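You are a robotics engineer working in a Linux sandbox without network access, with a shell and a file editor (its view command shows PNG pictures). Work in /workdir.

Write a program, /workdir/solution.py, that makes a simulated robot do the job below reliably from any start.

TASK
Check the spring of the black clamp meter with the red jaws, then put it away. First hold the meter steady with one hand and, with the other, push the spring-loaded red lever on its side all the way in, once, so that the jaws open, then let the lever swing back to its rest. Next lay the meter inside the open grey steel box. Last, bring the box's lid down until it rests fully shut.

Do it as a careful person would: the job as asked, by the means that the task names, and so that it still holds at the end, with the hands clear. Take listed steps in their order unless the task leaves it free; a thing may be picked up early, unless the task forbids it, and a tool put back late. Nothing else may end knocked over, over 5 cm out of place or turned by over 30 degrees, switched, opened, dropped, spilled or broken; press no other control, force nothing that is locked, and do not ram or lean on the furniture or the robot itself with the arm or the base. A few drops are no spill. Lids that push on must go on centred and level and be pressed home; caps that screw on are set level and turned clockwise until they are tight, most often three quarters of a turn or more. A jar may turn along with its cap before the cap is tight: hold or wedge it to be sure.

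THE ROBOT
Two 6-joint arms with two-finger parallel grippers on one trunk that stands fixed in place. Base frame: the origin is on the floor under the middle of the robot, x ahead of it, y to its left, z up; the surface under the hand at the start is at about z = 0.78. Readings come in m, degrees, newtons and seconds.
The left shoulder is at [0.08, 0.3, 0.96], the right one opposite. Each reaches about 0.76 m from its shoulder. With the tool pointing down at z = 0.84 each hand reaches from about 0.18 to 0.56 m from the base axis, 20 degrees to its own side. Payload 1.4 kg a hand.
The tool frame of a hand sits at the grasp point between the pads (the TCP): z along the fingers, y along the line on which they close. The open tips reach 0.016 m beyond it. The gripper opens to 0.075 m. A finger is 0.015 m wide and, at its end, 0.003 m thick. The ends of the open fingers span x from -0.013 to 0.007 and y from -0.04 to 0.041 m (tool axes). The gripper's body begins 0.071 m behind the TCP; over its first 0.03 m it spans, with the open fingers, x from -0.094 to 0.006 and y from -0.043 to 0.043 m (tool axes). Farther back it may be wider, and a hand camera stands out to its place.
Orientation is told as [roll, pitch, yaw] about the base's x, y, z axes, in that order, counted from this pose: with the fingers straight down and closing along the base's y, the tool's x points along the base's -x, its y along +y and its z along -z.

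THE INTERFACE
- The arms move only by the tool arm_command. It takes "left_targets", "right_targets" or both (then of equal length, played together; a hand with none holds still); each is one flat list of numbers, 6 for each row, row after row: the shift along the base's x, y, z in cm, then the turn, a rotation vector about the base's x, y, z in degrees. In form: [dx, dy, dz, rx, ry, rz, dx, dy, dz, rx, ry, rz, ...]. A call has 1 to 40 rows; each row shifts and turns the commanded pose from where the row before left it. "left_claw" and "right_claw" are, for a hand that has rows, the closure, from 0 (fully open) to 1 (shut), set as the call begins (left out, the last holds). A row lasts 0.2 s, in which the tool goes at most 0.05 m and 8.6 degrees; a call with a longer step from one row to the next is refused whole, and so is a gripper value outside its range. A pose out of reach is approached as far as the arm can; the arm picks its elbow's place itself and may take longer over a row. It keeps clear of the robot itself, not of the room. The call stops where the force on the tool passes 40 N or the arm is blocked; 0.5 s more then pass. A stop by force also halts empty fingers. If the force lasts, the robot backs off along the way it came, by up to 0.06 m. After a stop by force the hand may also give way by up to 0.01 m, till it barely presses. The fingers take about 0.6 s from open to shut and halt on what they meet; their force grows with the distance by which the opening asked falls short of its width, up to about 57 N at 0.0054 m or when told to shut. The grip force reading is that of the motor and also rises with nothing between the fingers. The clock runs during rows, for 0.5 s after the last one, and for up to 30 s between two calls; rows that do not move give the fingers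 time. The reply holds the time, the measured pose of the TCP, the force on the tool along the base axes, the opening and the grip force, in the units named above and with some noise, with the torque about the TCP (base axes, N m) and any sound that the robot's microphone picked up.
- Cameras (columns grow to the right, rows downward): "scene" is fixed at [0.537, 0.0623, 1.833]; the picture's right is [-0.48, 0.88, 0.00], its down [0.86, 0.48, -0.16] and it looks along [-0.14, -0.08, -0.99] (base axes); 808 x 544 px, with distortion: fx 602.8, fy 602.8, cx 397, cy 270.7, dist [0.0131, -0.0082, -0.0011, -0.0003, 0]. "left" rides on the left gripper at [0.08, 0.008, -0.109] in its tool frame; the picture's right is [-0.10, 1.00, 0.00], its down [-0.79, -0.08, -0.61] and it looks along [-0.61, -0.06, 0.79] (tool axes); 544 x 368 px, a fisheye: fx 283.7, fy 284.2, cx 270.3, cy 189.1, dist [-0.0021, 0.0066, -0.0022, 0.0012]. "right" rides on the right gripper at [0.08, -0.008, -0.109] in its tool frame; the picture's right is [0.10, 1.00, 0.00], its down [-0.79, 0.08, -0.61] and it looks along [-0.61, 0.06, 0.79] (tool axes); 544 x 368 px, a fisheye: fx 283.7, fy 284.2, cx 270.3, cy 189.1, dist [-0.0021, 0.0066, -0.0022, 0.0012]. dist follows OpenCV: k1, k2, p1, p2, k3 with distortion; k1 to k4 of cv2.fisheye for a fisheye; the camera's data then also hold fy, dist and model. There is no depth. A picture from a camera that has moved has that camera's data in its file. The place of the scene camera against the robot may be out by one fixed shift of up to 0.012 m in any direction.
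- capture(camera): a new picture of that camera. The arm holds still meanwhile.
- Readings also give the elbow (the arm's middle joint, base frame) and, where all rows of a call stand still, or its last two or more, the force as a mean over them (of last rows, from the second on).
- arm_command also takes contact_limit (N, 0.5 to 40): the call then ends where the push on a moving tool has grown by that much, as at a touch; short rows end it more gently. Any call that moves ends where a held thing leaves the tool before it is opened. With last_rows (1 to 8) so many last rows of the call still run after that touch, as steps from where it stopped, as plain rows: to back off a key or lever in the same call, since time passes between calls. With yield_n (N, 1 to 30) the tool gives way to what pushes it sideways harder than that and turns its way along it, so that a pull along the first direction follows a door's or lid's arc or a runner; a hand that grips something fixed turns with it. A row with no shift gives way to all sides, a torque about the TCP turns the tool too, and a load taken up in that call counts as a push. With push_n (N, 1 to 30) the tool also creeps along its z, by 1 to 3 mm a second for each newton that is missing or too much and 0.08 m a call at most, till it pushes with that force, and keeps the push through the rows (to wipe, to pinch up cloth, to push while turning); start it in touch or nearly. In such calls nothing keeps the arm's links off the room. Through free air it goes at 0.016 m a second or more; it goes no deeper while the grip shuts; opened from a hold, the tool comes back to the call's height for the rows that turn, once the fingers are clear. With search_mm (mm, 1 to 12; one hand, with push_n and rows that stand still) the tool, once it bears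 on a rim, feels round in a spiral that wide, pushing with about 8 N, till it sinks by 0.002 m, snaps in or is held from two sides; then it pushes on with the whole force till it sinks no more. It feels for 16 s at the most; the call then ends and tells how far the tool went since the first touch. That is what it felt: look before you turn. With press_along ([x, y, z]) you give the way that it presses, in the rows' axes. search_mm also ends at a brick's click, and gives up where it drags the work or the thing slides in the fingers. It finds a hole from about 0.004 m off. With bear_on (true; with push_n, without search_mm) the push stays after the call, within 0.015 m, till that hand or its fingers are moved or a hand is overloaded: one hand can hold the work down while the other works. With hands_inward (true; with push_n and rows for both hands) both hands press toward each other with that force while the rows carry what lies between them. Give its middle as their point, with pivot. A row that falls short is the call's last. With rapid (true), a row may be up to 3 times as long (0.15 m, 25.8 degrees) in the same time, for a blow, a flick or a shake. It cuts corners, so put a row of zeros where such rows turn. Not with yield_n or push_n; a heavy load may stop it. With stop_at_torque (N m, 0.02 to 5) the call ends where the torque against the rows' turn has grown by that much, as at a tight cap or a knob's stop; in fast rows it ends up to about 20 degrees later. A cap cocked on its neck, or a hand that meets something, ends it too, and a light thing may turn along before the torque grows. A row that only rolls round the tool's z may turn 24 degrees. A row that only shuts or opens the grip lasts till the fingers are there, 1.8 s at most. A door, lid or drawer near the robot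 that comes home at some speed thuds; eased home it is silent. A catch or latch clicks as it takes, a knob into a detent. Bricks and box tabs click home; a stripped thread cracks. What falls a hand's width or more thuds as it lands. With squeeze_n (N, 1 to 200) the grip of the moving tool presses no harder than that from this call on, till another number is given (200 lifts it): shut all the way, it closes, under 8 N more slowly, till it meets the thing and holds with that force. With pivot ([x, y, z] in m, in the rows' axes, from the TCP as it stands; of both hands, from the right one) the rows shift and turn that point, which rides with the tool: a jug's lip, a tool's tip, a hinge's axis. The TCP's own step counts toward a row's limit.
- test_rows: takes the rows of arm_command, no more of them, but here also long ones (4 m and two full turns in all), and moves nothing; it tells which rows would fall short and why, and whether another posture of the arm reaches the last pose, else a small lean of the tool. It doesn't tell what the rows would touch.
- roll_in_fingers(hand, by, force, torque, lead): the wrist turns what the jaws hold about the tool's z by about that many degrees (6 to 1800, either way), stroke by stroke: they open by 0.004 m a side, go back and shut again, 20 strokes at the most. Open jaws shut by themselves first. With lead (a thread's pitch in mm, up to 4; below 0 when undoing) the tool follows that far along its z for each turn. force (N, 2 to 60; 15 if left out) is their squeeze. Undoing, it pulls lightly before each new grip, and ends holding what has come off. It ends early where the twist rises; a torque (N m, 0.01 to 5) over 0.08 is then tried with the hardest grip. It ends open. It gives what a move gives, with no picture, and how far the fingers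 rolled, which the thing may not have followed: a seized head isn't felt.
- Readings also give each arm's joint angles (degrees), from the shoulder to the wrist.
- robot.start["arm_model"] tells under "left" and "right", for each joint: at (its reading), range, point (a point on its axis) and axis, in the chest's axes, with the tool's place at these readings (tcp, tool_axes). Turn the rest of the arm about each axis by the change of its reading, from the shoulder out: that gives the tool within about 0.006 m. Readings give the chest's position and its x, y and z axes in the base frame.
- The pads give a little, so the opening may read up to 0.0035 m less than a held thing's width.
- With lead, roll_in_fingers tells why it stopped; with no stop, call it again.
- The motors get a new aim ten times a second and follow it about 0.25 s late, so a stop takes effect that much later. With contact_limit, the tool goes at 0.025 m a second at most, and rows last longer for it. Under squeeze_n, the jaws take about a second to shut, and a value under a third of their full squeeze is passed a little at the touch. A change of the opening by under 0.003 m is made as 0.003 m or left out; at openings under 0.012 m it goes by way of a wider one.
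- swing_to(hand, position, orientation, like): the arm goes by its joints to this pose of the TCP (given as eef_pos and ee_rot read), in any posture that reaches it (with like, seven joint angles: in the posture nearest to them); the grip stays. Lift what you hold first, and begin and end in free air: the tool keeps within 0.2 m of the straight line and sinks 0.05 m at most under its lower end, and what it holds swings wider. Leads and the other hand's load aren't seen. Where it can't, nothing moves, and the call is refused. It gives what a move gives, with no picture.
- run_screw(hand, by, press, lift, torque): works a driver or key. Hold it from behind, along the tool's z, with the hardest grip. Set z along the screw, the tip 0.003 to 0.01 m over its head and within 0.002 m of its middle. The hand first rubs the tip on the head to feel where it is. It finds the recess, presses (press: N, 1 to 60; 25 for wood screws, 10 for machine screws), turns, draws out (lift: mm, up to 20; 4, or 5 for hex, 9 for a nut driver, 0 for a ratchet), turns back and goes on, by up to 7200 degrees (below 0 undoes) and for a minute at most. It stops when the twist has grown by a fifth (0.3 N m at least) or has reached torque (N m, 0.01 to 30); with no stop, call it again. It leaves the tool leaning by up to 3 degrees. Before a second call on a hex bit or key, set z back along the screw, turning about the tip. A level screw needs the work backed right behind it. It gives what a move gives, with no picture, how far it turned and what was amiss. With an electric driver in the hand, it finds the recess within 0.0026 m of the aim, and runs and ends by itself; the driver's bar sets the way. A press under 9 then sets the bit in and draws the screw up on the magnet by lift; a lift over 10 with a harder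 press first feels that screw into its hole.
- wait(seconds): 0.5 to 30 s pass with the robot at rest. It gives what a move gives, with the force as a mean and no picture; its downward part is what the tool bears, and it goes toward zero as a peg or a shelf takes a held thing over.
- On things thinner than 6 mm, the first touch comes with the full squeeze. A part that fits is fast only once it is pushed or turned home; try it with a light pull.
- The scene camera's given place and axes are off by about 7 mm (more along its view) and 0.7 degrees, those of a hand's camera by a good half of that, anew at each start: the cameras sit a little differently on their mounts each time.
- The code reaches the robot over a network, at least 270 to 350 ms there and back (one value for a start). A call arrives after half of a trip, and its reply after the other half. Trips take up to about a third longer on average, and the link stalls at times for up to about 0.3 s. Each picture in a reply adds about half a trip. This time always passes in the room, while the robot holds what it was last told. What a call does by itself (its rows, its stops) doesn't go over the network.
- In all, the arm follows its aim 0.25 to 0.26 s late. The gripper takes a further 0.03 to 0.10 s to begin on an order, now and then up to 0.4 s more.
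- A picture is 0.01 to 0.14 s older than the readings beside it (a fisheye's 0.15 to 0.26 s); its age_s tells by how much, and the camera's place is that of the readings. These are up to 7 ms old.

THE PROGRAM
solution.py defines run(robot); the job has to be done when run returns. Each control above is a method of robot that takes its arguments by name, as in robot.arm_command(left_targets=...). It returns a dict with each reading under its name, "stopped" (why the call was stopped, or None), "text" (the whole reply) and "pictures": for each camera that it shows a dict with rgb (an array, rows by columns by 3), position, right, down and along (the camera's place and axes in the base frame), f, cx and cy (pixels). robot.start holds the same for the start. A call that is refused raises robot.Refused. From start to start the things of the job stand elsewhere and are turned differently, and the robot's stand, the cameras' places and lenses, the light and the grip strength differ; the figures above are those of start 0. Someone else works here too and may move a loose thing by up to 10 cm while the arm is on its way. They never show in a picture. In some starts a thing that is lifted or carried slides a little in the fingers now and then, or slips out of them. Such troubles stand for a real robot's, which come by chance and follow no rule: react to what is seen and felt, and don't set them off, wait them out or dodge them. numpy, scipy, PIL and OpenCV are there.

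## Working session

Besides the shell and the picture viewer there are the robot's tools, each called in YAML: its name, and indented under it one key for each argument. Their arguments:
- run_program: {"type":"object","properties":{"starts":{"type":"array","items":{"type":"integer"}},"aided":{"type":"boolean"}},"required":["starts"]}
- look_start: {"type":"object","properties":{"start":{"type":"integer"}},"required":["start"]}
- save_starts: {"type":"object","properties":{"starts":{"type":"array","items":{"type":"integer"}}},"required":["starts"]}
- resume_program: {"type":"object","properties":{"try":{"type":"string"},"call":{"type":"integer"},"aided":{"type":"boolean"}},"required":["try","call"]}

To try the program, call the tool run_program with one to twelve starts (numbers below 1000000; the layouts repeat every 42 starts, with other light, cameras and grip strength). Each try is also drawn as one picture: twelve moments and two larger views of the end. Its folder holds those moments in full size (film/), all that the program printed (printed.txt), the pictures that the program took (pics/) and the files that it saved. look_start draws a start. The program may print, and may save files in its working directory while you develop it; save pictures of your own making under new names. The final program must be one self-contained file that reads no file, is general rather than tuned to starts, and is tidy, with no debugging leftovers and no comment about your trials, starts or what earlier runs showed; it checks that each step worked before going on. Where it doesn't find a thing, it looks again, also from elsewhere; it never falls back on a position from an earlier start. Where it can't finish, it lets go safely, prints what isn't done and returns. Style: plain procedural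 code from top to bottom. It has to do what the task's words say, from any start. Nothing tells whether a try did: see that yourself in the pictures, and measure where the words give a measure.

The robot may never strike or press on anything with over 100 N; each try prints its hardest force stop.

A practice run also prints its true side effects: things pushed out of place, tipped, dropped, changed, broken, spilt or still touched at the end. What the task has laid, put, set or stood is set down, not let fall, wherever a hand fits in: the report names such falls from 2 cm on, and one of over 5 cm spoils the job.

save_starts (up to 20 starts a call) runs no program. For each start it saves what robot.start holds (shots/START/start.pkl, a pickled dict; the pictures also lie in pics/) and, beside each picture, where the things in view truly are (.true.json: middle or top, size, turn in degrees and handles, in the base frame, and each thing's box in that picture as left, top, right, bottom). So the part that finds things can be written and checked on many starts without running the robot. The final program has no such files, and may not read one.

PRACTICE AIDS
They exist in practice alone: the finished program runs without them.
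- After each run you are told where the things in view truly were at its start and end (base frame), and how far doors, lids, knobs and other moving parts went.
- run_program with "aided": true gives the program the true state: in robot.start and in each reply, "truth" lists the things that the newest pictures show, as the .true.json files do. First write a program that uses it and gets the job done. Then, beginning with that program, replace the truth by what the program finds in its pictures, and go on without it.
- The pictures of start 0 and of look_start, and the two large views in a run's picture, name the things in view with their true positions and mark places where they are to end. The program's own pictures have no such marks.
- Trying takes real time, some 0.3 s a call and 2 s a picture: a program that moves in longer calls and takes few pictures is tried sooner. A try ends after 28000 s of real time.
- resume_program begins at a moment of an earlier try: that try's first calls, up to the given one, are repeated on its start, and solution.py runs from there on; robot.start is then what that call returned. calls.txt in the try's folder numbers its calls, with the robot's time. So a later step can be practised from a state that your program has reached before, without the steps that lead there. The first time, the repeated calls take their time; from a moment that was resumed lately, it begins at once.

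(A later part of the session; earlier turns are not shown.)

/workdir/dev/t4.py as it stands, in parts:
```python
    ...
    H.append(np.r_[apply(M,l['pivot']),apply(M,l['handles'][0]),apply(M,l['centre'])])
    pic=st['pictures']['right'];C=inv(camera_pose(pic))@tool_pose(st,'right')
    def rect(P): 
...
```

View /workdir/view/c1.png

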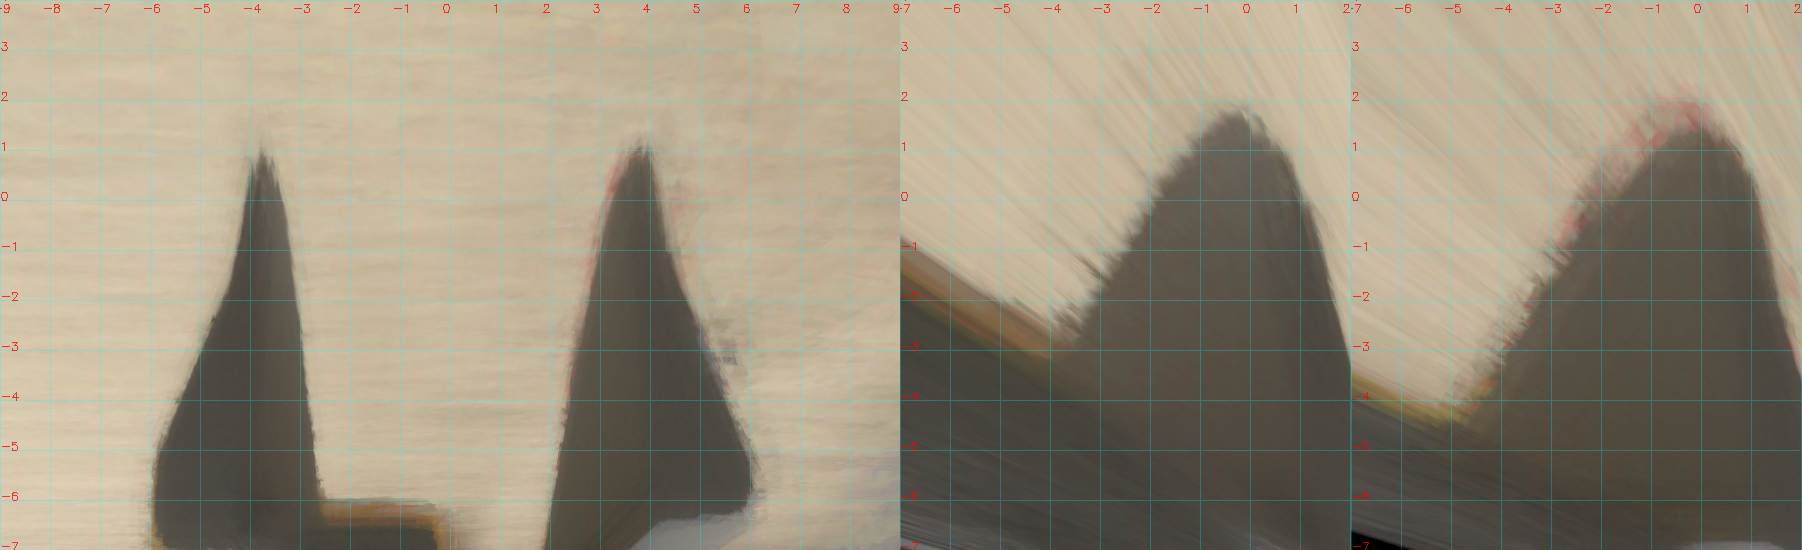

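```bash
cd /workdir/dev; mkdir -p parts; cat > parts/10_geometry.py <<'E'
"""Check the clamp meter's spring, lay the meter in the steel box and shut the lid."""
import cv2
import numpy as np
from scipy.spatial.transform import Rotation

# ---------------------------------------------------------------- geometry
# A pose is a 4 x 4 matrix; most functions here also take stacks of poses.

UP = np.array([0.0, 0.0, 1.0])
TABLE = 0.78


def pose(R=np.eye(3), p=(0, 0, 0)):
    R, p = np.asarray(R, float), np.asarray(p, float)
    T = np.zeros(np.broadcast_shapes(R.shape[:-2], p.shape[:-1]) + (4, 4))
    T[..., :3, :3], T[..., :3, 3], T[..., 3, 3] = R, p, 1
    return T


def vector(x, y, z):
    return np.stack(np.broadcast_arrays(x, y, z), -1).astype(float)


def shift(x, y, z):
    return pose(p=vector(x, y, z))


def spin(x, y, z):
    """The turn by a rotation vector in degrees."""
    v = vector(x, y, z)
    R = Rotation.from_rotvec(v.reshape(-1, 3), degrees=True).as_matrix()
    return pose(R.reshape(v.shape[:-1] + (3, 3)))


def spin_of(T):
    return Rotation.from_matrix(T[..., :3, :3]).as_rotvec(degrees=True)


def inverse(T):
    R = np.swapaxes(T[..., :3, :3], -1, -2)
    return pose(R, -(R @ T[..., :3, 3:])[..., 0])


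def place(T, points):
    """Rows of points, carried by the pose."""
    return np.asarray(points, float) @ np.swapaxes(T[..., :3, :3], -1, -2) + T[..., None, :3, 3]


def unit(v):
    return v / (np.linalg.norm(v, axis=-1, keepdims=True) + 1e-12)


def yaw_of(T):
    return np.degrees(np.arctan2(T[1, 0], T[0, 0]))


def tilt_of(T):
    return np.degrees(np.arccos(np.clip(T[2, 2], -1, 1)))


def levelled(T, z):
    return shift(T[0, 3], T[1, 3], z) @ spin(0, 0, yaw_of(T))


def apart(A, B):
    """Distance and angle between two poses."""
    return np.linalg.norm(A[:3, 3] - B[:3, 3]), np.linalg.norm(spin_of(inverse(A) @ B))


def line(A, B, step=0.02, turn=6.0):
    """Poses on the straight way from A (left out) to B."""
    distance, angle = apart(A, B)
    n = int(np.ceil(max(distance / step, angle / turn, 1e-6)))
    s = np.arange(1, n + 1)[:, None] / n
    turns = spin(*(s * spin_of(B @ inverse(A))).T)
    return pose(turns[:, :3, :3] @ A[:3, :3], A[:3, 3] + s * (B[:3, 3] - A[:3, 3]))


def grid(*axes):
    return [a.ravel() for a in np.meshgrid(*axes, indexing="ij")]


DOWN = spin(0, 180, 0)

E
cat > parts/20_arms.py <<'E'
# ---------------------------------------------------------------- the arms

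SIDE = {"left": 1.0, "right": -1.0}
OTHER = {"left": "right", "right": "left"}
UPPER_ARM, FOREARM, FOREARM_BEND = 0.264, 0.2522, 13.76
WRIST, HAND_LENGTH, HAND_OFFSET = 0.074, 0.1663, 0.044
OPEN, TIP = 0.075, 0.016
# The elbow is kept bent: a nearly straight arm reads forces that are not there.
JOINT_LOW = np.array([-120.0, -75, 38, -88, 2, -118])
JOINT_HIGH = np.array([120.0, 118, 170, 88, 178, 118])


def arm_plane(hand, azimuth):
    out = vector(np.cos(azimuth), np.sin(azimuth), 0)
    return np.array([0.06, 0.3 * SIDE[hand], 0.96]) + 0.02 * out, out, np.cross(UP, out)


def joints_for(hand, T):
    """The six joint angles that put the tool at T; a pose out of reach gives a straight elbow."""
    s, x, z = SIDE[hand], T[..., :3, 0], T[..., :3, 2]
    wrist = T[..., :3, 3] - HAND_LENGTH * z - HAND_OFFSET * x
    azimuth = np.arctan2(wrist[..., 1] - 0.3 * s, wrist[..., 0] - 0.06)
    shoulder, out, left = arm_plane(hand, azimuth)
    swing = np.arcsin(np.clip(np.sum(z * left, -1), -1, 1))
    dip = np.arctan2(np.sum(z * out, -1), z[..., 2]) % (2 * np.pi) - np.pi / 2
    a = np.sum((wrist - shoulder) * out, -1) - WRIST * np.cos(dip)
    b = (wrist - shoulder)[..., 2] + WRIST * np.sin(dip)
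    bend = np.arccos(np.clip((a * a + b * b - UPPER_ARM ** 2 - FOREARM ** 2) / (2 * UPPER_ARM * FOREARM), -1, 1))
    lean = np.arctan2(a, b) - np.arctan2(FOREARM * np.sin(bend), UPPER_ARM + FOREARM * np.cos(bend))
    below = -np.sin(dip)[..., None] * out - np.cos(dip)[..., None] * UP
    roll = np.arctan2(np.sum(np.cross(below, x) * z, -1), np.sum(below * x, -1))
    q = np.degrees(np.stack([-s * azimuth, lean, bend, dip - lean - bend, s * swing, -s * roll], -1))
    return q + [0, 0, FOREARM_BEND, 90 - FOREARM_BEND, 90, 0]


def joint_room(q):
    return np.minimum(q - JOINT_LOW, JOINT_HIGH - q).min(-1)


def arm_at(hand, q):
    """The tool's pose for these joint angles, and balls (x, y, z, radius) that fill the arm."""
    s = SIDE[hand]
    angle = np.radians(q - np.array([0, 0, FOREARM_BEND, 90 - FOREARM_BEND, 90, 0]))[..., None]
    lean, fore, dip = (angle[..., 1:k, :].sum(-2) for k in (2, 3, 4))
    swing, roll = s * angle[..., 4, :], -s * angle[..., 5, :]
    shoulder, out, left = arm_plane(hand, -s * angle[..., 0, 0])
    elbow = shoulder + UPPER_ARM * (np.sin(lean) * out + np.cos(lean) * UP)
    fore_end = elbow + FOREARM * (np.sin(fore) * out + np.cos(fore) * UP)
    ahead, below = np.cos(dip) * out - np.sin(dip) * UP, -np.sin(dip) * out - np.cos(dip) * UP
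    wrist = fore_end + WRIST * ahead
    z = np.cos(swing) * ahead + np.sin(swing) * left
    x = np.cos(roll) * below + np.sin(roll) * np.cross(z, below)
    T = pose(np.stack([x, np.cross(z, x), z], -1), wrist + HAND_LENGTH * z + HAND_OFFSET * x)
    centres = [shoulder + k * (elbow - shoulder) for k in np.linspace(0.3, 1, 5)]
    centres += [elbow + k * (fore_end - elbow) for k in np.linspace(0.17, 1, 6)]
    centres += [wrist - 0.035 * ahead - 0.03 * below, wrist - 0.035 * below, wrist - 0.068 * below]
    centres = np.stack(centres, -2)
    radii = np.broadcast_to([0.045] * 11 + [0.037] * 3, centres.shape[:-1])
    return T, np.concatenate([centres, radii[..., None]], -1)


def finger_balls(gap):
    """Balls that fill the two wedge-shaped fingers, in the tool's frame."""
    balls = []
    for z, back, thick in [(0.0145, -0.007, 0.003), (0.007, -0.014, 0.005), (0, -0.021, 0.006),
                           (-0.009, -0.029, 0.009), (-0.019, -0.038, 0.013), (-0.031, -0.052, 0.018),
                           (-0.044, -0.075, 0.025), (-0.057, -0.096, 0.031)]:
        r = thick / 2
        for x in np.linspace(back + r, 0.007 - r, 2 + int((0.007 - back - thick) / max(thick, 0.012))):
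            balls += [(x, side * (gap / 2 + r), z, r) for side in (-1, 1)]
    return np.array(balls)


PALM_BALLS = np.array([(x, y, -0.077, 0.013) for x in np.linspace(-0.084, -0.004, 5)
                       for y in np.linspace(-0.034, 0.034, 4)]
                      + [(-0.044, 0, z, 0.032) for z in (-0.11, -0.138, -0.166)] + [(-0.08, 0, -0.096, 0.02)])
CAMERA_BALLS = np.array([(x, 0, -0.117, 0.009) for x in np.linspace(-0.005, 0.06, 6)] + [(0.087, 0, -0.117, 0.024)])


def hand_balls(gap):
    return np.vstack([finger_balls(gap), PALM_BALLS, CAMERA_BALLS])


def place_balls(T, balls):
    centres = place(T, balls[:, :3])
    return np.concatenate([centres, np.broadcast_to(balls[:, 3:], centres.shape[:-1] + (1,))], -1)


def body_balls(hand, q, tool_balls):
    T, arm = arm_at(hand, q)
    return np.concatenate([place_balls(T, tool_balls), arm], -2)


E
cat > parts/30_things.py <<'E'
# ---------------------------------------------------------------- the things
# A model holds the edges that a camera can see, the blocks that hide them and the hinge of its moving part.
# A row of edges is: point, direction, the normals of the two faces that meet there, radius, colour, moves.

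RED, BRIGHT, DARK, STEEL = range(4)
NONE = (0, 0, 0)


def edges_along(points, colour, radius=0.0, face=NONE, other_face=NONE, moves=False, step=0.003):
    rows = []
    for a, b in zip(np.array(points[:-1], float), np.array(points[1:], float)):
        n = max(1, round(np.linalg.norm(b - a) / step))
        rows += [np.r_[a + (b - a) * (k + 0.5) / n, unit(b - a), face, other_face, radius, colour, moves]
                 for k in range(n)]
    return np.array(rows)


def edges_of_block(low, high, colour, radius, moves=False, step=0.004):
    ends, axes, rows = np.array([np.add(low, radius), np.subtract(high, radius)]), np.eye(3), []
    for k, i, j in ((0, 1, 2), (1, 2, 0), (2, 0, 1)):
        for a, b in zip(*grid((0, 1), (0, 1))):
            corner = axes[i] * ends[a, i] + axes[j] * ends[b, j]
            rows.append(edges_along([corner + axes[k] * e for e in ends[:, k]], colour, radius,
                                    axes[i] * (2 * a - 1), axes[j] * (2 * b - 1), moves, step))
    return np.vstack(rows)


def edges_of_patch(low, high, colour):
    (x0, y0, z), (x1, y1, _) = low, high
    corners = np.array([(x0, y0, z), (x1, y0, z), (x1, y1, z), (x0, y1, z), (x0, y0, z)])
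    return np.vstack([edges_along([a, b], colour, face=np.cross(unit(b - a), UP))
                      for a, b in zip(corners[:-1], corners[1:])])


def tube(points, radius, moves):
    end = np.array(points[-1])
    along = unit(end - points[-2])
    across = np.cross(along, UP) * radius * 0.7
    return np.vstack([edges_along(points, RED, radius, moves=moves),
                      edges_along([end - across, end + across], RED, face=along, moves=moves, step=0.002)])


# The meter's frame: origin in its middle, x toward the jaws, the lever on the side of -y.
METER_BODY = (-0.0865, -0.0285, -0.015), (0.0275, 0.0285, 0.015)
METER_DIAL = (-0.0705, -0.0205, 0.0155), (-0.0295, 0.0205, 0.0155)
JAW = np.array([(0.029, 0.021, 0), (0.041, 0.0245, 0), (0.054, 0.0258, 0), (0.066, 0.0238, 0),
                (0.0755, 0.016, 0), (0.081, 0.006, 0)])
LEVER = np.array([(0.018, -0.033, 0), (0.0125, -0.0365, 0), (-0.0105, -0.0435, 0)])
JAW_RADIUS, LEVER_RADIUS, LEVER_TRAVEL = 0.0057, 0.0042, 24.0
METER_Z = TABLE + 0.015
METER = {
    "edges": np.vstack([edges_of_block(*METER_BODY, DARK, 0.006), edges_of_patch(*METER_DIAL, BRIGHT),
                        tube(JAW, JAW_RADIUS, False), tube(JAW * [1, -1, 1], JAW_RADIUS, True),
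                        tube(LEVER, LEVER_RADIUS, True)]),
    "blocks": [(*METER_BODY, False)],
    "hinge": ((0.0252, -0.0222, 0), (0, 0, -1)),
}

# The box's frame: origin under its middle, x along the hinge, y toward it. The lid is given shut.
BOX_BASE = (-0.125, -0.084, 0), (0.125, 0.084, 0.053)
BOX_LID = (-0.125, -0.084, 0.054), (0.125, 0.084, 0.081)
LID_OPEN = 105.0
BOX = {
    "edges": np.vstack([edges_of_block(*BOX_BASE, STEEL, 0.001, step=0.008),
                        edges_of_block(*BOX_LID, STEEL, 0.001, moves=True, step=0.008)]),
    "blocks": [(*BOX_BASE, False), (*BOX_LID, True)],
    "hinge": ((0, 0.086, 0.054), (-1, 0, 0)),
}

FINGER_BACK = np.array([(0.007, 0.002, 0.012), (0.007, 0.0035, 0), (0.007, 0.006, -0.013),
                        (0.007, 0.0125, -0.028), (0.007, 0.0225, -0.05)])
FINGER_SLOPE = np.array([(-0.007, 0, 0.015), (-0.02, 0, 0), (-0.04, 0, -0.027)])


def fingers_model(gap):
    """The outline of the open fingers as the hand's own camera sees it."""
    edges = []
    for side in (-1, 1):
        back, slope = ((points + [0, gap / 2, 0]) * [1, side, 1] for points in (FINGER_BACK, FINGER_SLOPE))
        tip = [(-0.003, side * (gap / 2 + k), TIP) for k in (0.0003, 0.0018)]
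        edges += [edges_along(back, DARK, face=(0, side, 0)), edges_along(slope, DARK, face=(0, -side, 0)),
                  edges_along(tip, DARK, face=UP, step=0.0003)]
    return {"edges": np.vstack(edges), "blocks": [], "hinge": (NONE, UP)}


def hinged(model, angle):
    """The pose of the model's moving part at this angle, in the model's frame."""
    point, axis = model["hinge"]
    return shift(*point) @ spin(*(np.multiply(angle, a) for a in axis)) @ inverse(shift(*point))


E
cat > parts/40_vision.py <<'E'
# ---------------------------------------------------------------- vision


def make_view(picture, camera, robot_balls):
    """A picture with its camera's pose, its colour maps and the pixels that the robot does not cover."""
    view = dict(picture, camera=camera)
    rgb = cv2.GaussianBlur(picture["rgb"].astype(np.float32), (0, 0), 0.7)
    light = rgb.mean(2)
    free = np.ones(light.shape, np.uint8)
    balls = place_balls(inverse(camera), robot_balls)
    balls = balls[balls[:, 2] > 0.02]
    sizes = 2 + picture["f"] * balls[:, 3] / np.minimum(np.linalg.norm(balls[:, :3], axis=1), 1.3 * balls[:, 2])
    for (u, v), size in zip(project(view, balls[:, :3]), sizes):
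        cv2.circle(free, (int(u), int(v)), int(size), 0, -1)
    free[:2], free[-2:], free[:, :2], free[:, -2:] = 0, 0, 0, 0
    r, g, b = np.moveaxis(np.log(cv2.GaussianBlur(rgb, (0, 0), 0.6) + 6), 2, 0)
    warm, hue = r - b, r + b - 2 * g
    wood = (free > 0) & (light > 60) & (light < 235) & (warm > 0.14) & (warm < 0.65) & (abs(hue + 0.14) < 0.16)
    level, warmth, tint = 130.0, 0.38, -0.13
    if wood.mean() > 0.02:
        level, warmth, tint = np.percentile(light[wood], 65), np.percentile(warm[wood], 60), np.median(hue[wood])
    off_steel = np.hypot(warm - warmth + 0.32, 0.5 * (hue - tint - 0.11))
    view["free"] = free.astype(np.float32)
    view["maps"] = np.stack([np.clip((r - g - (warmth + tint) / 2 - 0.1) / 0.7, 0, 1),
                             np.clip(light / level, 0, 1.5),
                             np.clip(1.6 - 1.6 * light / level, 0, 1.6),
                             np.clip(1.15 - off_steel / 0.25, 0, 1)], -1).astype(np.float32)
    return view


def project(view, points):
    """Pixels of points in the camera's frame."""
    k, (x, y, z) = view["dist"], np.moveaxis(points, -1, 0)
    if view["model"] == "fisheye":
        r = np.hypot(x, y) + 1e-12
        t = np.arctan2(r, z)
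        t2 = np.minimum(t * t, 2.5)
        s = t * (1 + t2 * (k[0] + t2 * (k[1] + t2 * (k[2] + t2 * k[3])))) / r
        u, v = x * s, y * s
    else:
        x, y = x / np.maximum(z, 0.01), y / np.maximum(z, 0.01)
        r2 = np.minimum(x * x + y * y, 2.0)
        s = 1 + r2 * (k[0] + r2 * (k[1] + r2 * k[4]))
        u = x * s + 2 * k[2] * x * y + k[3] * (r2 + 2 * x * x)
        v = y * s + k[2] * (r2 + 2 * y * y) + 2 * k[3] * x * y
    return np.stack([u * view["f"] + view["cx"], v * view["fy"] + view["cy"]], -1)


def sample(image, pixels):
    return cv2.remap(image, pixels.astype(np.float32), None, cv2.INTER_LINEAR)


def crosses(origin, rays, low, high):
    """Where rays from the origin enter a block, in lengths of each ray; infinite where they miss it."""
    rays = np.where(abs(rays) < 1e-9, 1e-9, rays)
    a, b = (np.array(low) - origin) / rays, (np.array(high) - origin) / rays
    enter, leave = np.minimum(a, b).max(-1), np.maximum(a, b).min(-1)
    return np.where((enter < leave) & (leave > 0), enter, np.inf)


def outline(view, model, T, angle):
    """The model's visible edges: points in its frame, which of them move, colours and normals in the picture."""
    edges = np.vstack([model["edges"]] * 2)
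    sign = np.repeat([1, -1], len(model["edges"]))[:, None]
    moves, colour, seen = edges[:, 14] > 0, edges[:, 13].astype(int), inverse(view["camera"]) @ T
    eyes = inverse(seen)[:3, 3], inverse(seen @ hinged(model, angle))[:3, 3]
    outward = sign * unit(np.cross(edges[:, 3:6], edges[:, :3] - np.where(moves[:, None], eyes[1], eyes[0])))
    points = edges[:, :3] + edges[:, 12:13] * outward
    keep = (np.sum(outward * edges[:, 6:9], 1) >= 0) & (np.sum(outward * edges[:, 9:12], 1) >= 0)
    beside = posed(model, points + 0.0015 * outward, moves, angle)
    for low, high, block_moves in model["blocks"]:
        local = place(hinged(model, -angle * block_moves), beside) - eyes[block_moves]
        entry = crosses(eyes[block_moves], local, np.add(low, 0.001), np.subtract(high, 0.001))
        keep &= entry > np.where(colour == STEEL, 99, 1)
    inside, ahead = (place(seen, posed(model, p, moves, angle)) for p in (points, points + 0.001 * edges[:, 3:6]))
    pixels = project(view, inside)
    normals = unit(project(view, ahead) - pixels)[:, ::-1] * [1, -1]
    normals *= np.sign(np.sum(normals * (project(view, place(seen, beside)) - pixels), 1))[:, None]
    keep &= (inside[:, 2] > 0.02) & (sample(view["free"], pixels[None])[0] > 0.99)
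    return points[keep], moves[keep], colour[keep], normals[keep]


def posed(model, points, moves, angle):
    return np.where(moves[:, None], place(hinged(model, angle), points), points)


def find_edges(view, pixels, normals, colour, span):
    """How far along its normal each edge lies in the picture, and how clear it is (0 to 1)."""
    steps = np.arange(-span - 2, span + 2.1, 0.5)
    across = pixels[:, None] + steps[:, None] * normals[:, None]
    sideways = normals[:, None, ::-1] * [1, -1]
    values = sum(sample(view["maps"], across + k * sideways) for k in (-1.2, 0, 1.2)) / 3
    values, free = values[np.arange(len(pixels)), :, colour], sample(view["free"], across)
    drop = (values[:, :-6] - values[:, 6:]) * (np.minimum(free[:, :-6], free[:, 6:]) > 0.99)
    steps, rows = steps[3:-3], np.arange(len(pixels))
    peak = (drop[:, 1:-1] >= drop[:, :-2]) & (drop[:, 1:-1] > drop[:, 2:])
    best = 1 + np.argmax(peak * drop[:, 1:-1] * np.exp(-0.5 * (steps[1:-1] / span) ** 2), 1)
    before, top, after = (drop[rows, best + k] for k in (-1, 0, 1))
    exact = np.clip((before - after) / np.minimum(2 * (before - 2 * top + after), -1e-6), -1, 1)
    return steps[best] + 0.5 * exact, np.clip((top - 0.08) / 0.22, 0, 1) * peak[rows, best - 1]


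def fit(view, model, T, angle, spread, spans):
    """Moves the model from T until its outline lies on the picture's edges.

    spread tells how far each of x, y, z, the three turns and the hinge angle may be expected to be out.
    Gives the pose, the hinge angle, and for each visible edge point how well it matched and whether it moves.
    """
    def state(x):
        x = x * spread
        return T @ shift(*x[:3]) @ spin(*x[3:6]), angle + x[6]

    def pixels_at(x):
        at, turned = state(x)
        return project(view, place(inverse(view["camera"]) @ at, posed(model, points, moves, turned)))

    x = np.zeros(7)
    for span in spans:
        points, moves, colour, normals = outline(view, model, *state(x))
        if len(points) < 12:
            return {"pose": T, "angle": angle, "match": np.zeros(1), "moves": np.zeros(1, bool)}
        pixels = pixels_at(x)
        offset, clear = find_edges(view, pixels, normals, colour, span)
        J = np.stack([np.sum((pixels_at(x + 0.01 * e) - pixels) * normals, 1) / 0.01 for e in np.eye(7)], 1)
        step, noise = np.zeros(7), 1.5 + span / 2
        for scale in (1, 0.6, 0.4, 0.3, 0.3):
            weight = clear / (1 + ((offset - J @ step) / (scale * span)) ** 2) ** 2 / noise ** 2
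            step = np.linalg.solve(J.T @ (weight[:, None] * J) + np.eye(7), J.T @ (weight * offset) - x)
        x += step
    at, turned = state(x)
    return {"pose": at, "angle": turned, "match": clear * (abs(offset - J @ step) < 2), "moves": moves}


def top_view(view, T, half, cell):
    """The colour maps laid on the x-y plane of T, and where that plane can be seen."""
    x, y = np.meshgrid(*(cell * np.arange(-round(h / cell), round(h / cell) + 1) for h in half))
    points = place(inverse(view["camera"]) @ T, vector(x, y, 0))
    pixels = project(view, points)
    return sample(view["maps"], pixels), sample(view["free"], pixels) * (points[..., 2] > 0.02), x, y


def best_match(maps, patterns, x, y, T):
    """The pose on the plane of T at which one of the patterns, each given with its yaw, scores highest."""
    best = -np.inf, T
    for yaw, pattern in patterns:
        score = sum(cv2.filter2D(m.astype(np.float32), -1, p.astype(np.float32), borderType=cv2.BORDER_CONSTANT)
                    for m, p in zip(maps, pattern))
        at = np.unravel_index(np.argmax(score), score.shape)
        if score[at] > best[0]:
            best = score[at], T @ shift(x[at], y[at], 0) @ spin(0, 0, yaw)
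    return best


def meter_pattern(yaw, cell):
    """What the meter looks like from above: weights for the red map and for the dark one."""
    x, y = np.meshgrid(*[cell * np.arange(-round(0.105 / cell), round(0.105 / cell) + 1)] * 2)
    p = place(spin(0, 0, -yaw), vector(x, y, 0))[..., :2]
    body, dial = (np.max(np.maximum(np.array(low[:2]) - p, p - high[:2]), -1) for low, high in (METER_BODY, METER_DIAL))
    rods = METER["edges"][METER["edges"][:, 13] == RED, :2]
    rod = np.linalg.norm(p[..., None, :] - rods, axis=-1).min(-1)
    around = (np.minimum(body, rod - 0.005) < 0.014) & (body > 0.004) & (rod > 0.009)
    red, black, white = (rod < 0.0055) & (body > 0), (body < 0) & (dial > 0.002), dial < -0.002
    return (1.5 * red / red.sum() - around / around.sum() - black / black.sum(),
            black / black.sum() - 0.5 * white / white.sum() - 0.5 * around / around.sum())


def search_meter(view, T, half, yaws):
    """Looks for the meter on the plane of T, within half a window's width and length of it."""
    cell = 0.003
    maps, seen, x, y = top_view(view, T @ shift(0, 0, 0.008), np.add(half, 0.09), cell)
    dark = np.clip(2.5 * maps[..., DARK] - 1.9, 0, 1)
    patterns = ((yaw, meter_pattern(yaw, cell)) for yaw in yaws)
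    return best_match([maps[..., RED] * seen, (dark - 0.4) * seen], patterns, x, y, T)


def box_pattern(view, T, yaw, angle, cell):
    """The box's silhouette on the plane of T, as the camera would see it there, with a rim round it."""
    n = round(0.3 / cell)
    eye, shape = (inverse(T) @ view["camera"])[:3, 3], np.zeros((2 * n + 1, 2 * n + 1), np.uint8)
    for low, high, moves in BOX["blocks"]:
        at = shift(0, 0, TABLE - T[2, 3]) @ spin(0, 0, yaw) @ hinged(BOX, angle * moves)
        rays = place(at, vector(*grid(*zip(low, high)))) - eye
        flat = eye[:2] - rays[:, :2] * eye[2] / rays[:, 2:]
        cv2.fillConvexPoly(shape, cv2.convexHull(np.round(flat / cell + n).astype(np.int32)), 1)
    rim = cv2.dilate(shape, np.ones((7, 7), np.uint8)) - shape
    return [(shape - 1.0 * rim) * cell ** 2 / 0.042]


def search_box(view, T, half, angle):
    cell = 0.005
    T = levelled(T, TABLE + 0.05)
    maps, seen, x, y = top_view(view, T, np.add(half, 0.22), cell)
    steel = maps[..., STEEL] * np.clip(5 * maps[..., BRIGHT] - 1.25, 0, 1) * (maps[..., BRIGHT] < 1.45)
    dim = maps[..., STEEL] * (maps[..., BRIGHT] < 0.45)
    patterns = ((yaw, box_pattern(view, T, yaw, angle, cell)) for yaw in range(0, 360, 5))
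    score, found = best_match([np.maximum(2 * steel - 1, 0.8 * dim - 1) * seen], patterns, x, y, T)
    return score, levelled(found, TABLE)


E
cat > lib.py <<'E'
import glob,os,pickle,json,warnings,time
warnings.simplefilter('ignore')
for f in sorted(glob.glob('/workdir/dev/parts/*.py')): exec(compile(open(f).read(),f,'exec'))
np.set_printoptions(precision=4,suppress=True,linewidth=170)
STARTS=sorted(int(d) for d in os.listdir('/workdir/shots') if os.path.exists(f'/workdir/shots/{d}/start.pkl'))
def load(s):
    st=pickle.load(open(f'/workdir/shots/{s}/start.pkl','rb'))
    T=json.load(open(f'/workdir/shots/{s}/pics/000_scene.true.json'))['things']
    return (st,)+true_poses(T)
def true_poses(T):
    m=[t for t in T if t['name']=='clamp meter'];b=[t for t in T if t['name']=='cash box' and 'centre' in t]
    return (shift(*m[0]['centre'])@spin(0,0,m[0]['yaw']) if m else None),(shift(*b[0]['centre'][:2],TABLE)@spin(0,0,b[0]['yaw']) if b else None)
def d_tool(r,h): return pose(Rotation.from_euler('xyz',r[h+'_ee_rot'],degrees=True).as_matrix(),r[h+'_eef_pos'])@DOWN
def d_cam(p): return pose(Rotation.from_matrix(np.array([p['right'],p['down'],p['along']]).T).as_matrix(),p['position'])
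def d_view(r,pic,cam,cov=True):
    B=[]
    for h in SIDE:
        q=np.delete(r[h+'_joint angles'],2);g=r[h+'_finger_gap']
        if h==cam:
            if cov: B.append(place_balls(d_tool(r,h),np.vstack([finger_balls(g),PALM_BALLS]))+[0,0,0,0.004])
        else: B.append(body_balls(h,q,hand_balls(g))+[0,0,0,0.012])
    return make_view(pic,d_cam(pic),np.vstack(B))
def draw(view,items,sc=1,mask=True):
    im=view['rgb'][:,:,::-1].copy()
    if mask: im[view['free']==0]=im[view['free']==0]*0.7+np.array([60,0,0])
    im=cv2.resize(im,None,fx=sc,fy=sc,interpolation=cv2.INTER_CUBIC)
    for model,T,a,col in items:
        p,mv,c,n=outline(view,model,T,a)
        for u,v in project(view,place(inverse(view['camera'])@T,posed(model,p,mv,a))):
            cv2.circle(im,(int((u+.5)*sc*8-4),int((v+.5)*sc*8-4)),8,col,-1,cv2.LINE_AA,3)
    return im
def sheet(ims,cols,path='/workdir/view/c1.png'):
    ims=list(ims)
    while len(ims)%cols: ims.append(np.zeros_like(ims[0]))
    cv2.imwrite(path,np.vstack([np.hstack(ims[i:i+cols]) for i in range(0,len(ims),cols)]))
def err(A,B): return np.round(np.r_[(A[:3,3]-B[:3,3])*1000,spin_of(A@inverse(B))],1)
E
cat > t5.py <<'E'
from lib import *
ims=[]
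for s in STARTS:
    st,M,B=load(s)
    q=np.delete(st['left_joint angles'],2);assert apart(arm_at('left',q)[0],d_tool(st,'left'))[0]<0.002 and abs(joints_for('left',d_tool(st,'left'))-q).max()<0.4
    t=time.time()
    v=d_view(st,st['pictures']['scene'],'scene')
    sm,T=search_meter(v,shift(0.46,0,METER_Z),(0.22,0.42),range(0,360,8))
    f=fit(v,METER,T,0,np.array([.01,.01,.008,1,1,8,0.1]),(5,3,2,2))
    sb,U=search_box(v,shift(0.48,0.13,TABLE),(0.18,0.3),105)
    sb,U=search_box(v,U,(0.03,0.03),105)
    g=fit(v,BOX,U,105,np.array([.015,.015,.008,1,1,6,0.1]),(10,6,4,2,2))
    print(s,'meter %.2f %.2f %3d'%(sm,f['match'].mean(),len(f['match'])),err(f['pose'],M),'box %.2f %.2f %3d'%(sb,g['match'].mean(),len(g['match'])),err(g['pose'],B),'%.1fs'%(time.time()-t))
    ims.append(draw(v,[(METER,f['pose'],0,(0,255,0)),(BOX,g['pose'],105,(0,255,255))]))
    cv2.putText(ims[-1],str(s),(5,25),0,0.9,(0,255,255),2)
pickle.dump(ims,open('/tmp/ims.pkl','wb'))
E
python3 t5.py
```

```text
0 meter 1.45 0.97 184 [-2.2  2.3  1.  -0.   0.  -0.4] box 1.80 0.72 202 [-1.1  1.1 -2.8 -0.2 -0.4 -0.5] 1.1s
2 meter 1.29 0.95 123 [ 1.6 -1.4  0.8  0.  -0.  -0.7] box 1.59 0.81 195 [ 0.8 -2.2 -1.1 -0.4 -0.3  0. ] 1.0s
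3 meter 0.91 0.89 194 [-0.1 -2.3  2.3  0.1 -0.1 -0.4] box 1.96 0.78 226 [  7.5  -1.1 -10.1   0.8  -0.3   0.2] 1.0s
4 meter 1.60 0.94 247 [-6.9 -6.3  1.4 -0.  -0.  -0.8] box 1.91 0.78 226 [-3.9 -7.3 -4.2 -0.6  0.8 -0.8] 1.0s
5 meter 1.46 0.96 246 [ 3.  12.9  3.5 -0.  -0.   0.7] box 0.31 0.18  81 [-79.7 185.5  -0.4   0.   -0.1  43.4] 1.1s
6 meter 1.60 0.99 247 [ 14.5 -27.6  -1.6  -0.   -0.1   0.6] box 1.35 0.88 154 [  9.2 -29.   -6.7   0.6  -0.8   1. ] 1.1s
7 meter 1.76 0.97 247 [ 0.2 10.   0.4  0.  -0.   0.1] box 2.25 0.66 226 [ 2.1  7.9 -3.8  0.2 -0.2  0. ] 1.1s
8 meter 1.36 0.98 240 [-13.    7.5  -1.5   0.    0.2  -0.6] box 1.66 0.72 196 [-11.8   4.6  -7.6  -0.1   1.3   0.4] 1.1s
9 meter 1.73 0.97 247 [-1.2  7.3  2.3 -0.1 -0.1  0. ] box 1.23 0.88 135 [-1.2  8.  -0.6  0.1  0.7 -0.6] 1.2s
10 meter 1.49 1.00 247 [-13.9   7.2   2.   -0.1   0.   -0.1] box 0.70 0.82 126 [-13.8  15.5  -2.4   0.4  -0.2  -0.8] 1.2s
11 meter 1.88 0.99 243 [19.1 -1.9  3.1 -0.  -0.1  0.3] box 1.94 0.67 226 [25.9  2.4 -3.4 -0.2  0.   0.1] 1.1s
12 meter 1.10 0.24 238 [ 383.5  544.8    0.7    0.     0.  -138.1] box 1.16 0.76 169 [-1.  -3.3 -8.   0.4 -0.7 -0.1] 1.2s
13 meter 1.22 0.93 162 [12.2  6.6  2.1 -0.  -0.1  0.5] box 1.93 0.72 226 [11.4 13.4 -1.9 -0.2 -0.1  0.7] 1.2s
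14 meter 1.50 0.99 247 [-3.9  5.6  2.5  0.1  0.1  0.4] box 2.15 0.62 223 [-1.2  9.9 -5.1  0.4 -0.1 -0.2] 1.2s
15 meter 1.91 0.97 247 [14.8  8.4 -2.7  0.1 -0.1 -0.4] box 0.98 0.46 157 [ 50.3 -30.3  -0.5  -0.   -0.1 -93. ] 1.2s
16 meter 1.97 0.98 247 [-0.  17.3  4.9  0.   0.   0.5] box 1.61 0.64 173 [-1.7 23.3  1.9  0.4 -0.  -0. ] 1.2s
17 meter 1.09 0.95 164 [-3.  12.5  0.3 -0.  -0.1 -0.2] box 2.26 0.70 215 [-1.9 17.2 -4.3  0.3  0.3  0.9] 1.2s
18 meter 1.86 0.97 247 [ 17.4 -13.1  -1.4  -0.   -0.1   0.5] box 1.49 0.74 197 [ 14.1 -13.7  -7.3  -0.5   0.8  -0.3] 1.1s
19 meter 1.74 0.98 245 [13.3  5.4 -0.5 -0.  -0.1 -0.8] box 1.78 0.60 209 [17.6 13.7 -1.9 -0.1 -0.1 -3.2] 1.1s
20 meter 1.85 0.98 246 [ 6.  -3.4 -3.6  0.2 -0.1 -0.6] box 1.51 0.59 226 [11.1 -4.9 -8.3 -0.8 -0.  -0.2] 1.1s
21 meter 1.47 0.97 164 [-0.3 16.5  0.2 -0.   0.1 -0.4] box 1.80 0.76 195 [-0.5 17.6 -5.4 -0.  -0.3 -0.2] 1.1s
22 meter 1.18 0.94 114 [-18.6  -2.    1.1   0.   -0.   -1.5] box 1.65 0.65 206 [-15.6  -2.7  -1.3  -0.4  -0.   -0.3] 1.1s
23 meter 1.69 0.99 241 [-4.7 -0.6 -0.5 -0.1  0.3  0.1] box 1.38 0.52 134 [4.3 4.1 0.1 0.  0.  0.2] 1.1s
24 meter 1.52 0.93 244 [ 4.1  6.7  0.6  0.2 -0.   0. ] box 1.37 0.83 180 [ 6.4  7.2 -3.5 -0.5 -0.4 -0.3] 1.2s
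25 meter 1.90 0.98 245 [-6.  10.6 -5.1  0.  -0.2  0. ] box 1.41 0.30 171 [-61.9 -63.5   0.    0.2  -0.  175.8] 1.2s
26 meter 2.00 0.98 242 [ 0.4 -7.1  1.2 -0.1  0.1  0.3] box 1.43 0.86 153 [-2.5  2.4  0.1  0.4 -0.3 -0.1] 1.2s
27 meter 0.98 0.93 192 [-15.4  -0.   -1.2   0.1  -0.   -1. ] box 1.85 0.62 191 [-11.9   1.8  -2.2   0.2   0.   -0.7] 1.3s
28 meter 1.85 0.99 247 [ 0.3 -6.5  0.6  0.   0.1 -0.1] box 1.90 0.71 216 [ 0.4 -0.2 -3.9 -0.6  0.3  0.4] 1.3s
29 meter 1.82 0.97 247 [-18.2   4.6   1.9  -0.   -0.1  -0.2] box 1.19 0.61 138 [-20.2  -0.    1.1   0.    0.1  -0.2] 1.2s
30 meter 1.66 0.98 244 [ 6.4 -0.6 -0.9 -0.1 -0.   0.6] box 1.58 0.63 163 [ 4.9  0.7 -3.7  0.4 -0.3  1.4] 1.2s
31 meter 1.54 0.95 246 [  6.5 -12.8   1.6   0.1  -0.1  -0.1] box 1.55 0.87 213 [ 7.5 -9.2 -6.8 -0.2 -0.7  0. ] 1.2s
32 meter 1.48 0.95 204 [10.4 -6.5 -1.1  0.1 -0.2  0.2] box 1.62 0.69 177 [12.4 -0.5 -5.5  0.4  0.6 -0.1] 1.2s
33 meter 1.00 0.99 219 [ 7.  12.5 -0.2  0.2  0.2 -0.4] box 1.50 0.65 213 [13.4 13.2 -1.9 -0.6 -0.4  0. ] 1.3s
34 meter 1.70 0.96 240 [  4.5 -11.1  -2.1  -0.1   0.3  -0.6] box 2.05 0.34 226 [ 14.5 -20.5   1.4  -0.1  -0.   -0.2] 1.3s
35 meter 1.30 0.93 220 [-12.7  10.9  -1.1   0.    0.1  -0.2] box 1.46 0.59 192 [-10.4   7.4  -2.6   0.   -0.5  -0.9] 1.2s
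36 meter 1.33 1.00 175 [-14.8  -5.5  -0.2   0.1   0.   -0.9] box 1.45 0.68 205 [-5.4  0.7 -1.1  0.2 -0.3 -2. ] 1.2s
37 meter 1.83 0.96 242 [13.2  3.9  1.6 -0.   0.1  0.5] box 2.09 0.69 219 [15.9  7.7 -6.9  0.8 -0.6  0.4] 1.2s
38 meter 1.04 0.12 231 [236.2 717.2  -0.5  -0.   -0.  137.3] box 1.72 0.62 226 [ -1.1  10.6 -12.2  -1.3   0.3   0.4] 1.2s
39 meter 1.16 0.13 243 [ 234.9  721.    -0.8    0.     0.  -130.6] box 2.02 0.80 220 [ 11.4 -10.5   1.5   0.1  -0.1   0.5] 1.3s
```

```bash
cd /workdir/dev; python3 - <<'E'
from lib import *
ims=pickle.load(open('/tmp/ims.pkl','rb'))
sheet([cv2.resize(ims[STARTS.index(s)],(650,438),interpolation=cv2.INTER_AREA) for s in (5,12,15,25,34,38)],3)
out=[]
for s in (4,7,20,34):
    st,M,B=load(s)
    v=d_view(st,st['pictures']['scene'],'scene')
    sb,U=search_box(v,B,(0.03,0.03),105)
    g=fit(v,BOX,U,105,np.array([.015,.015,.008,1,1,6,0.1]),(10,6,4,2,2))
    im=draw(v,[(BOX,g['pose'],105,(0,255,255))],3,False)
    c=project(v,place(inverse(v['camera'])@g['pose'],[[0,0.04,0.1]]))[0]*3
    out.append(cv2.getRectSubPix(im,(900,900),tuple(c)))
    if s==34: out.append(cv2.getRectSubPix(cv2.resize(np.repeat(v['maps'][...,3:]*255,3,2).astype(np.uint8),None,fx=3,fy=3),(900,900),tuple(c)))
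sheet([cv2.resize(o,(650,650),interpolation=cv2.INTER_AREA) for o in out],3,'../view/c2.png')
E
```

```text
(no output)
```

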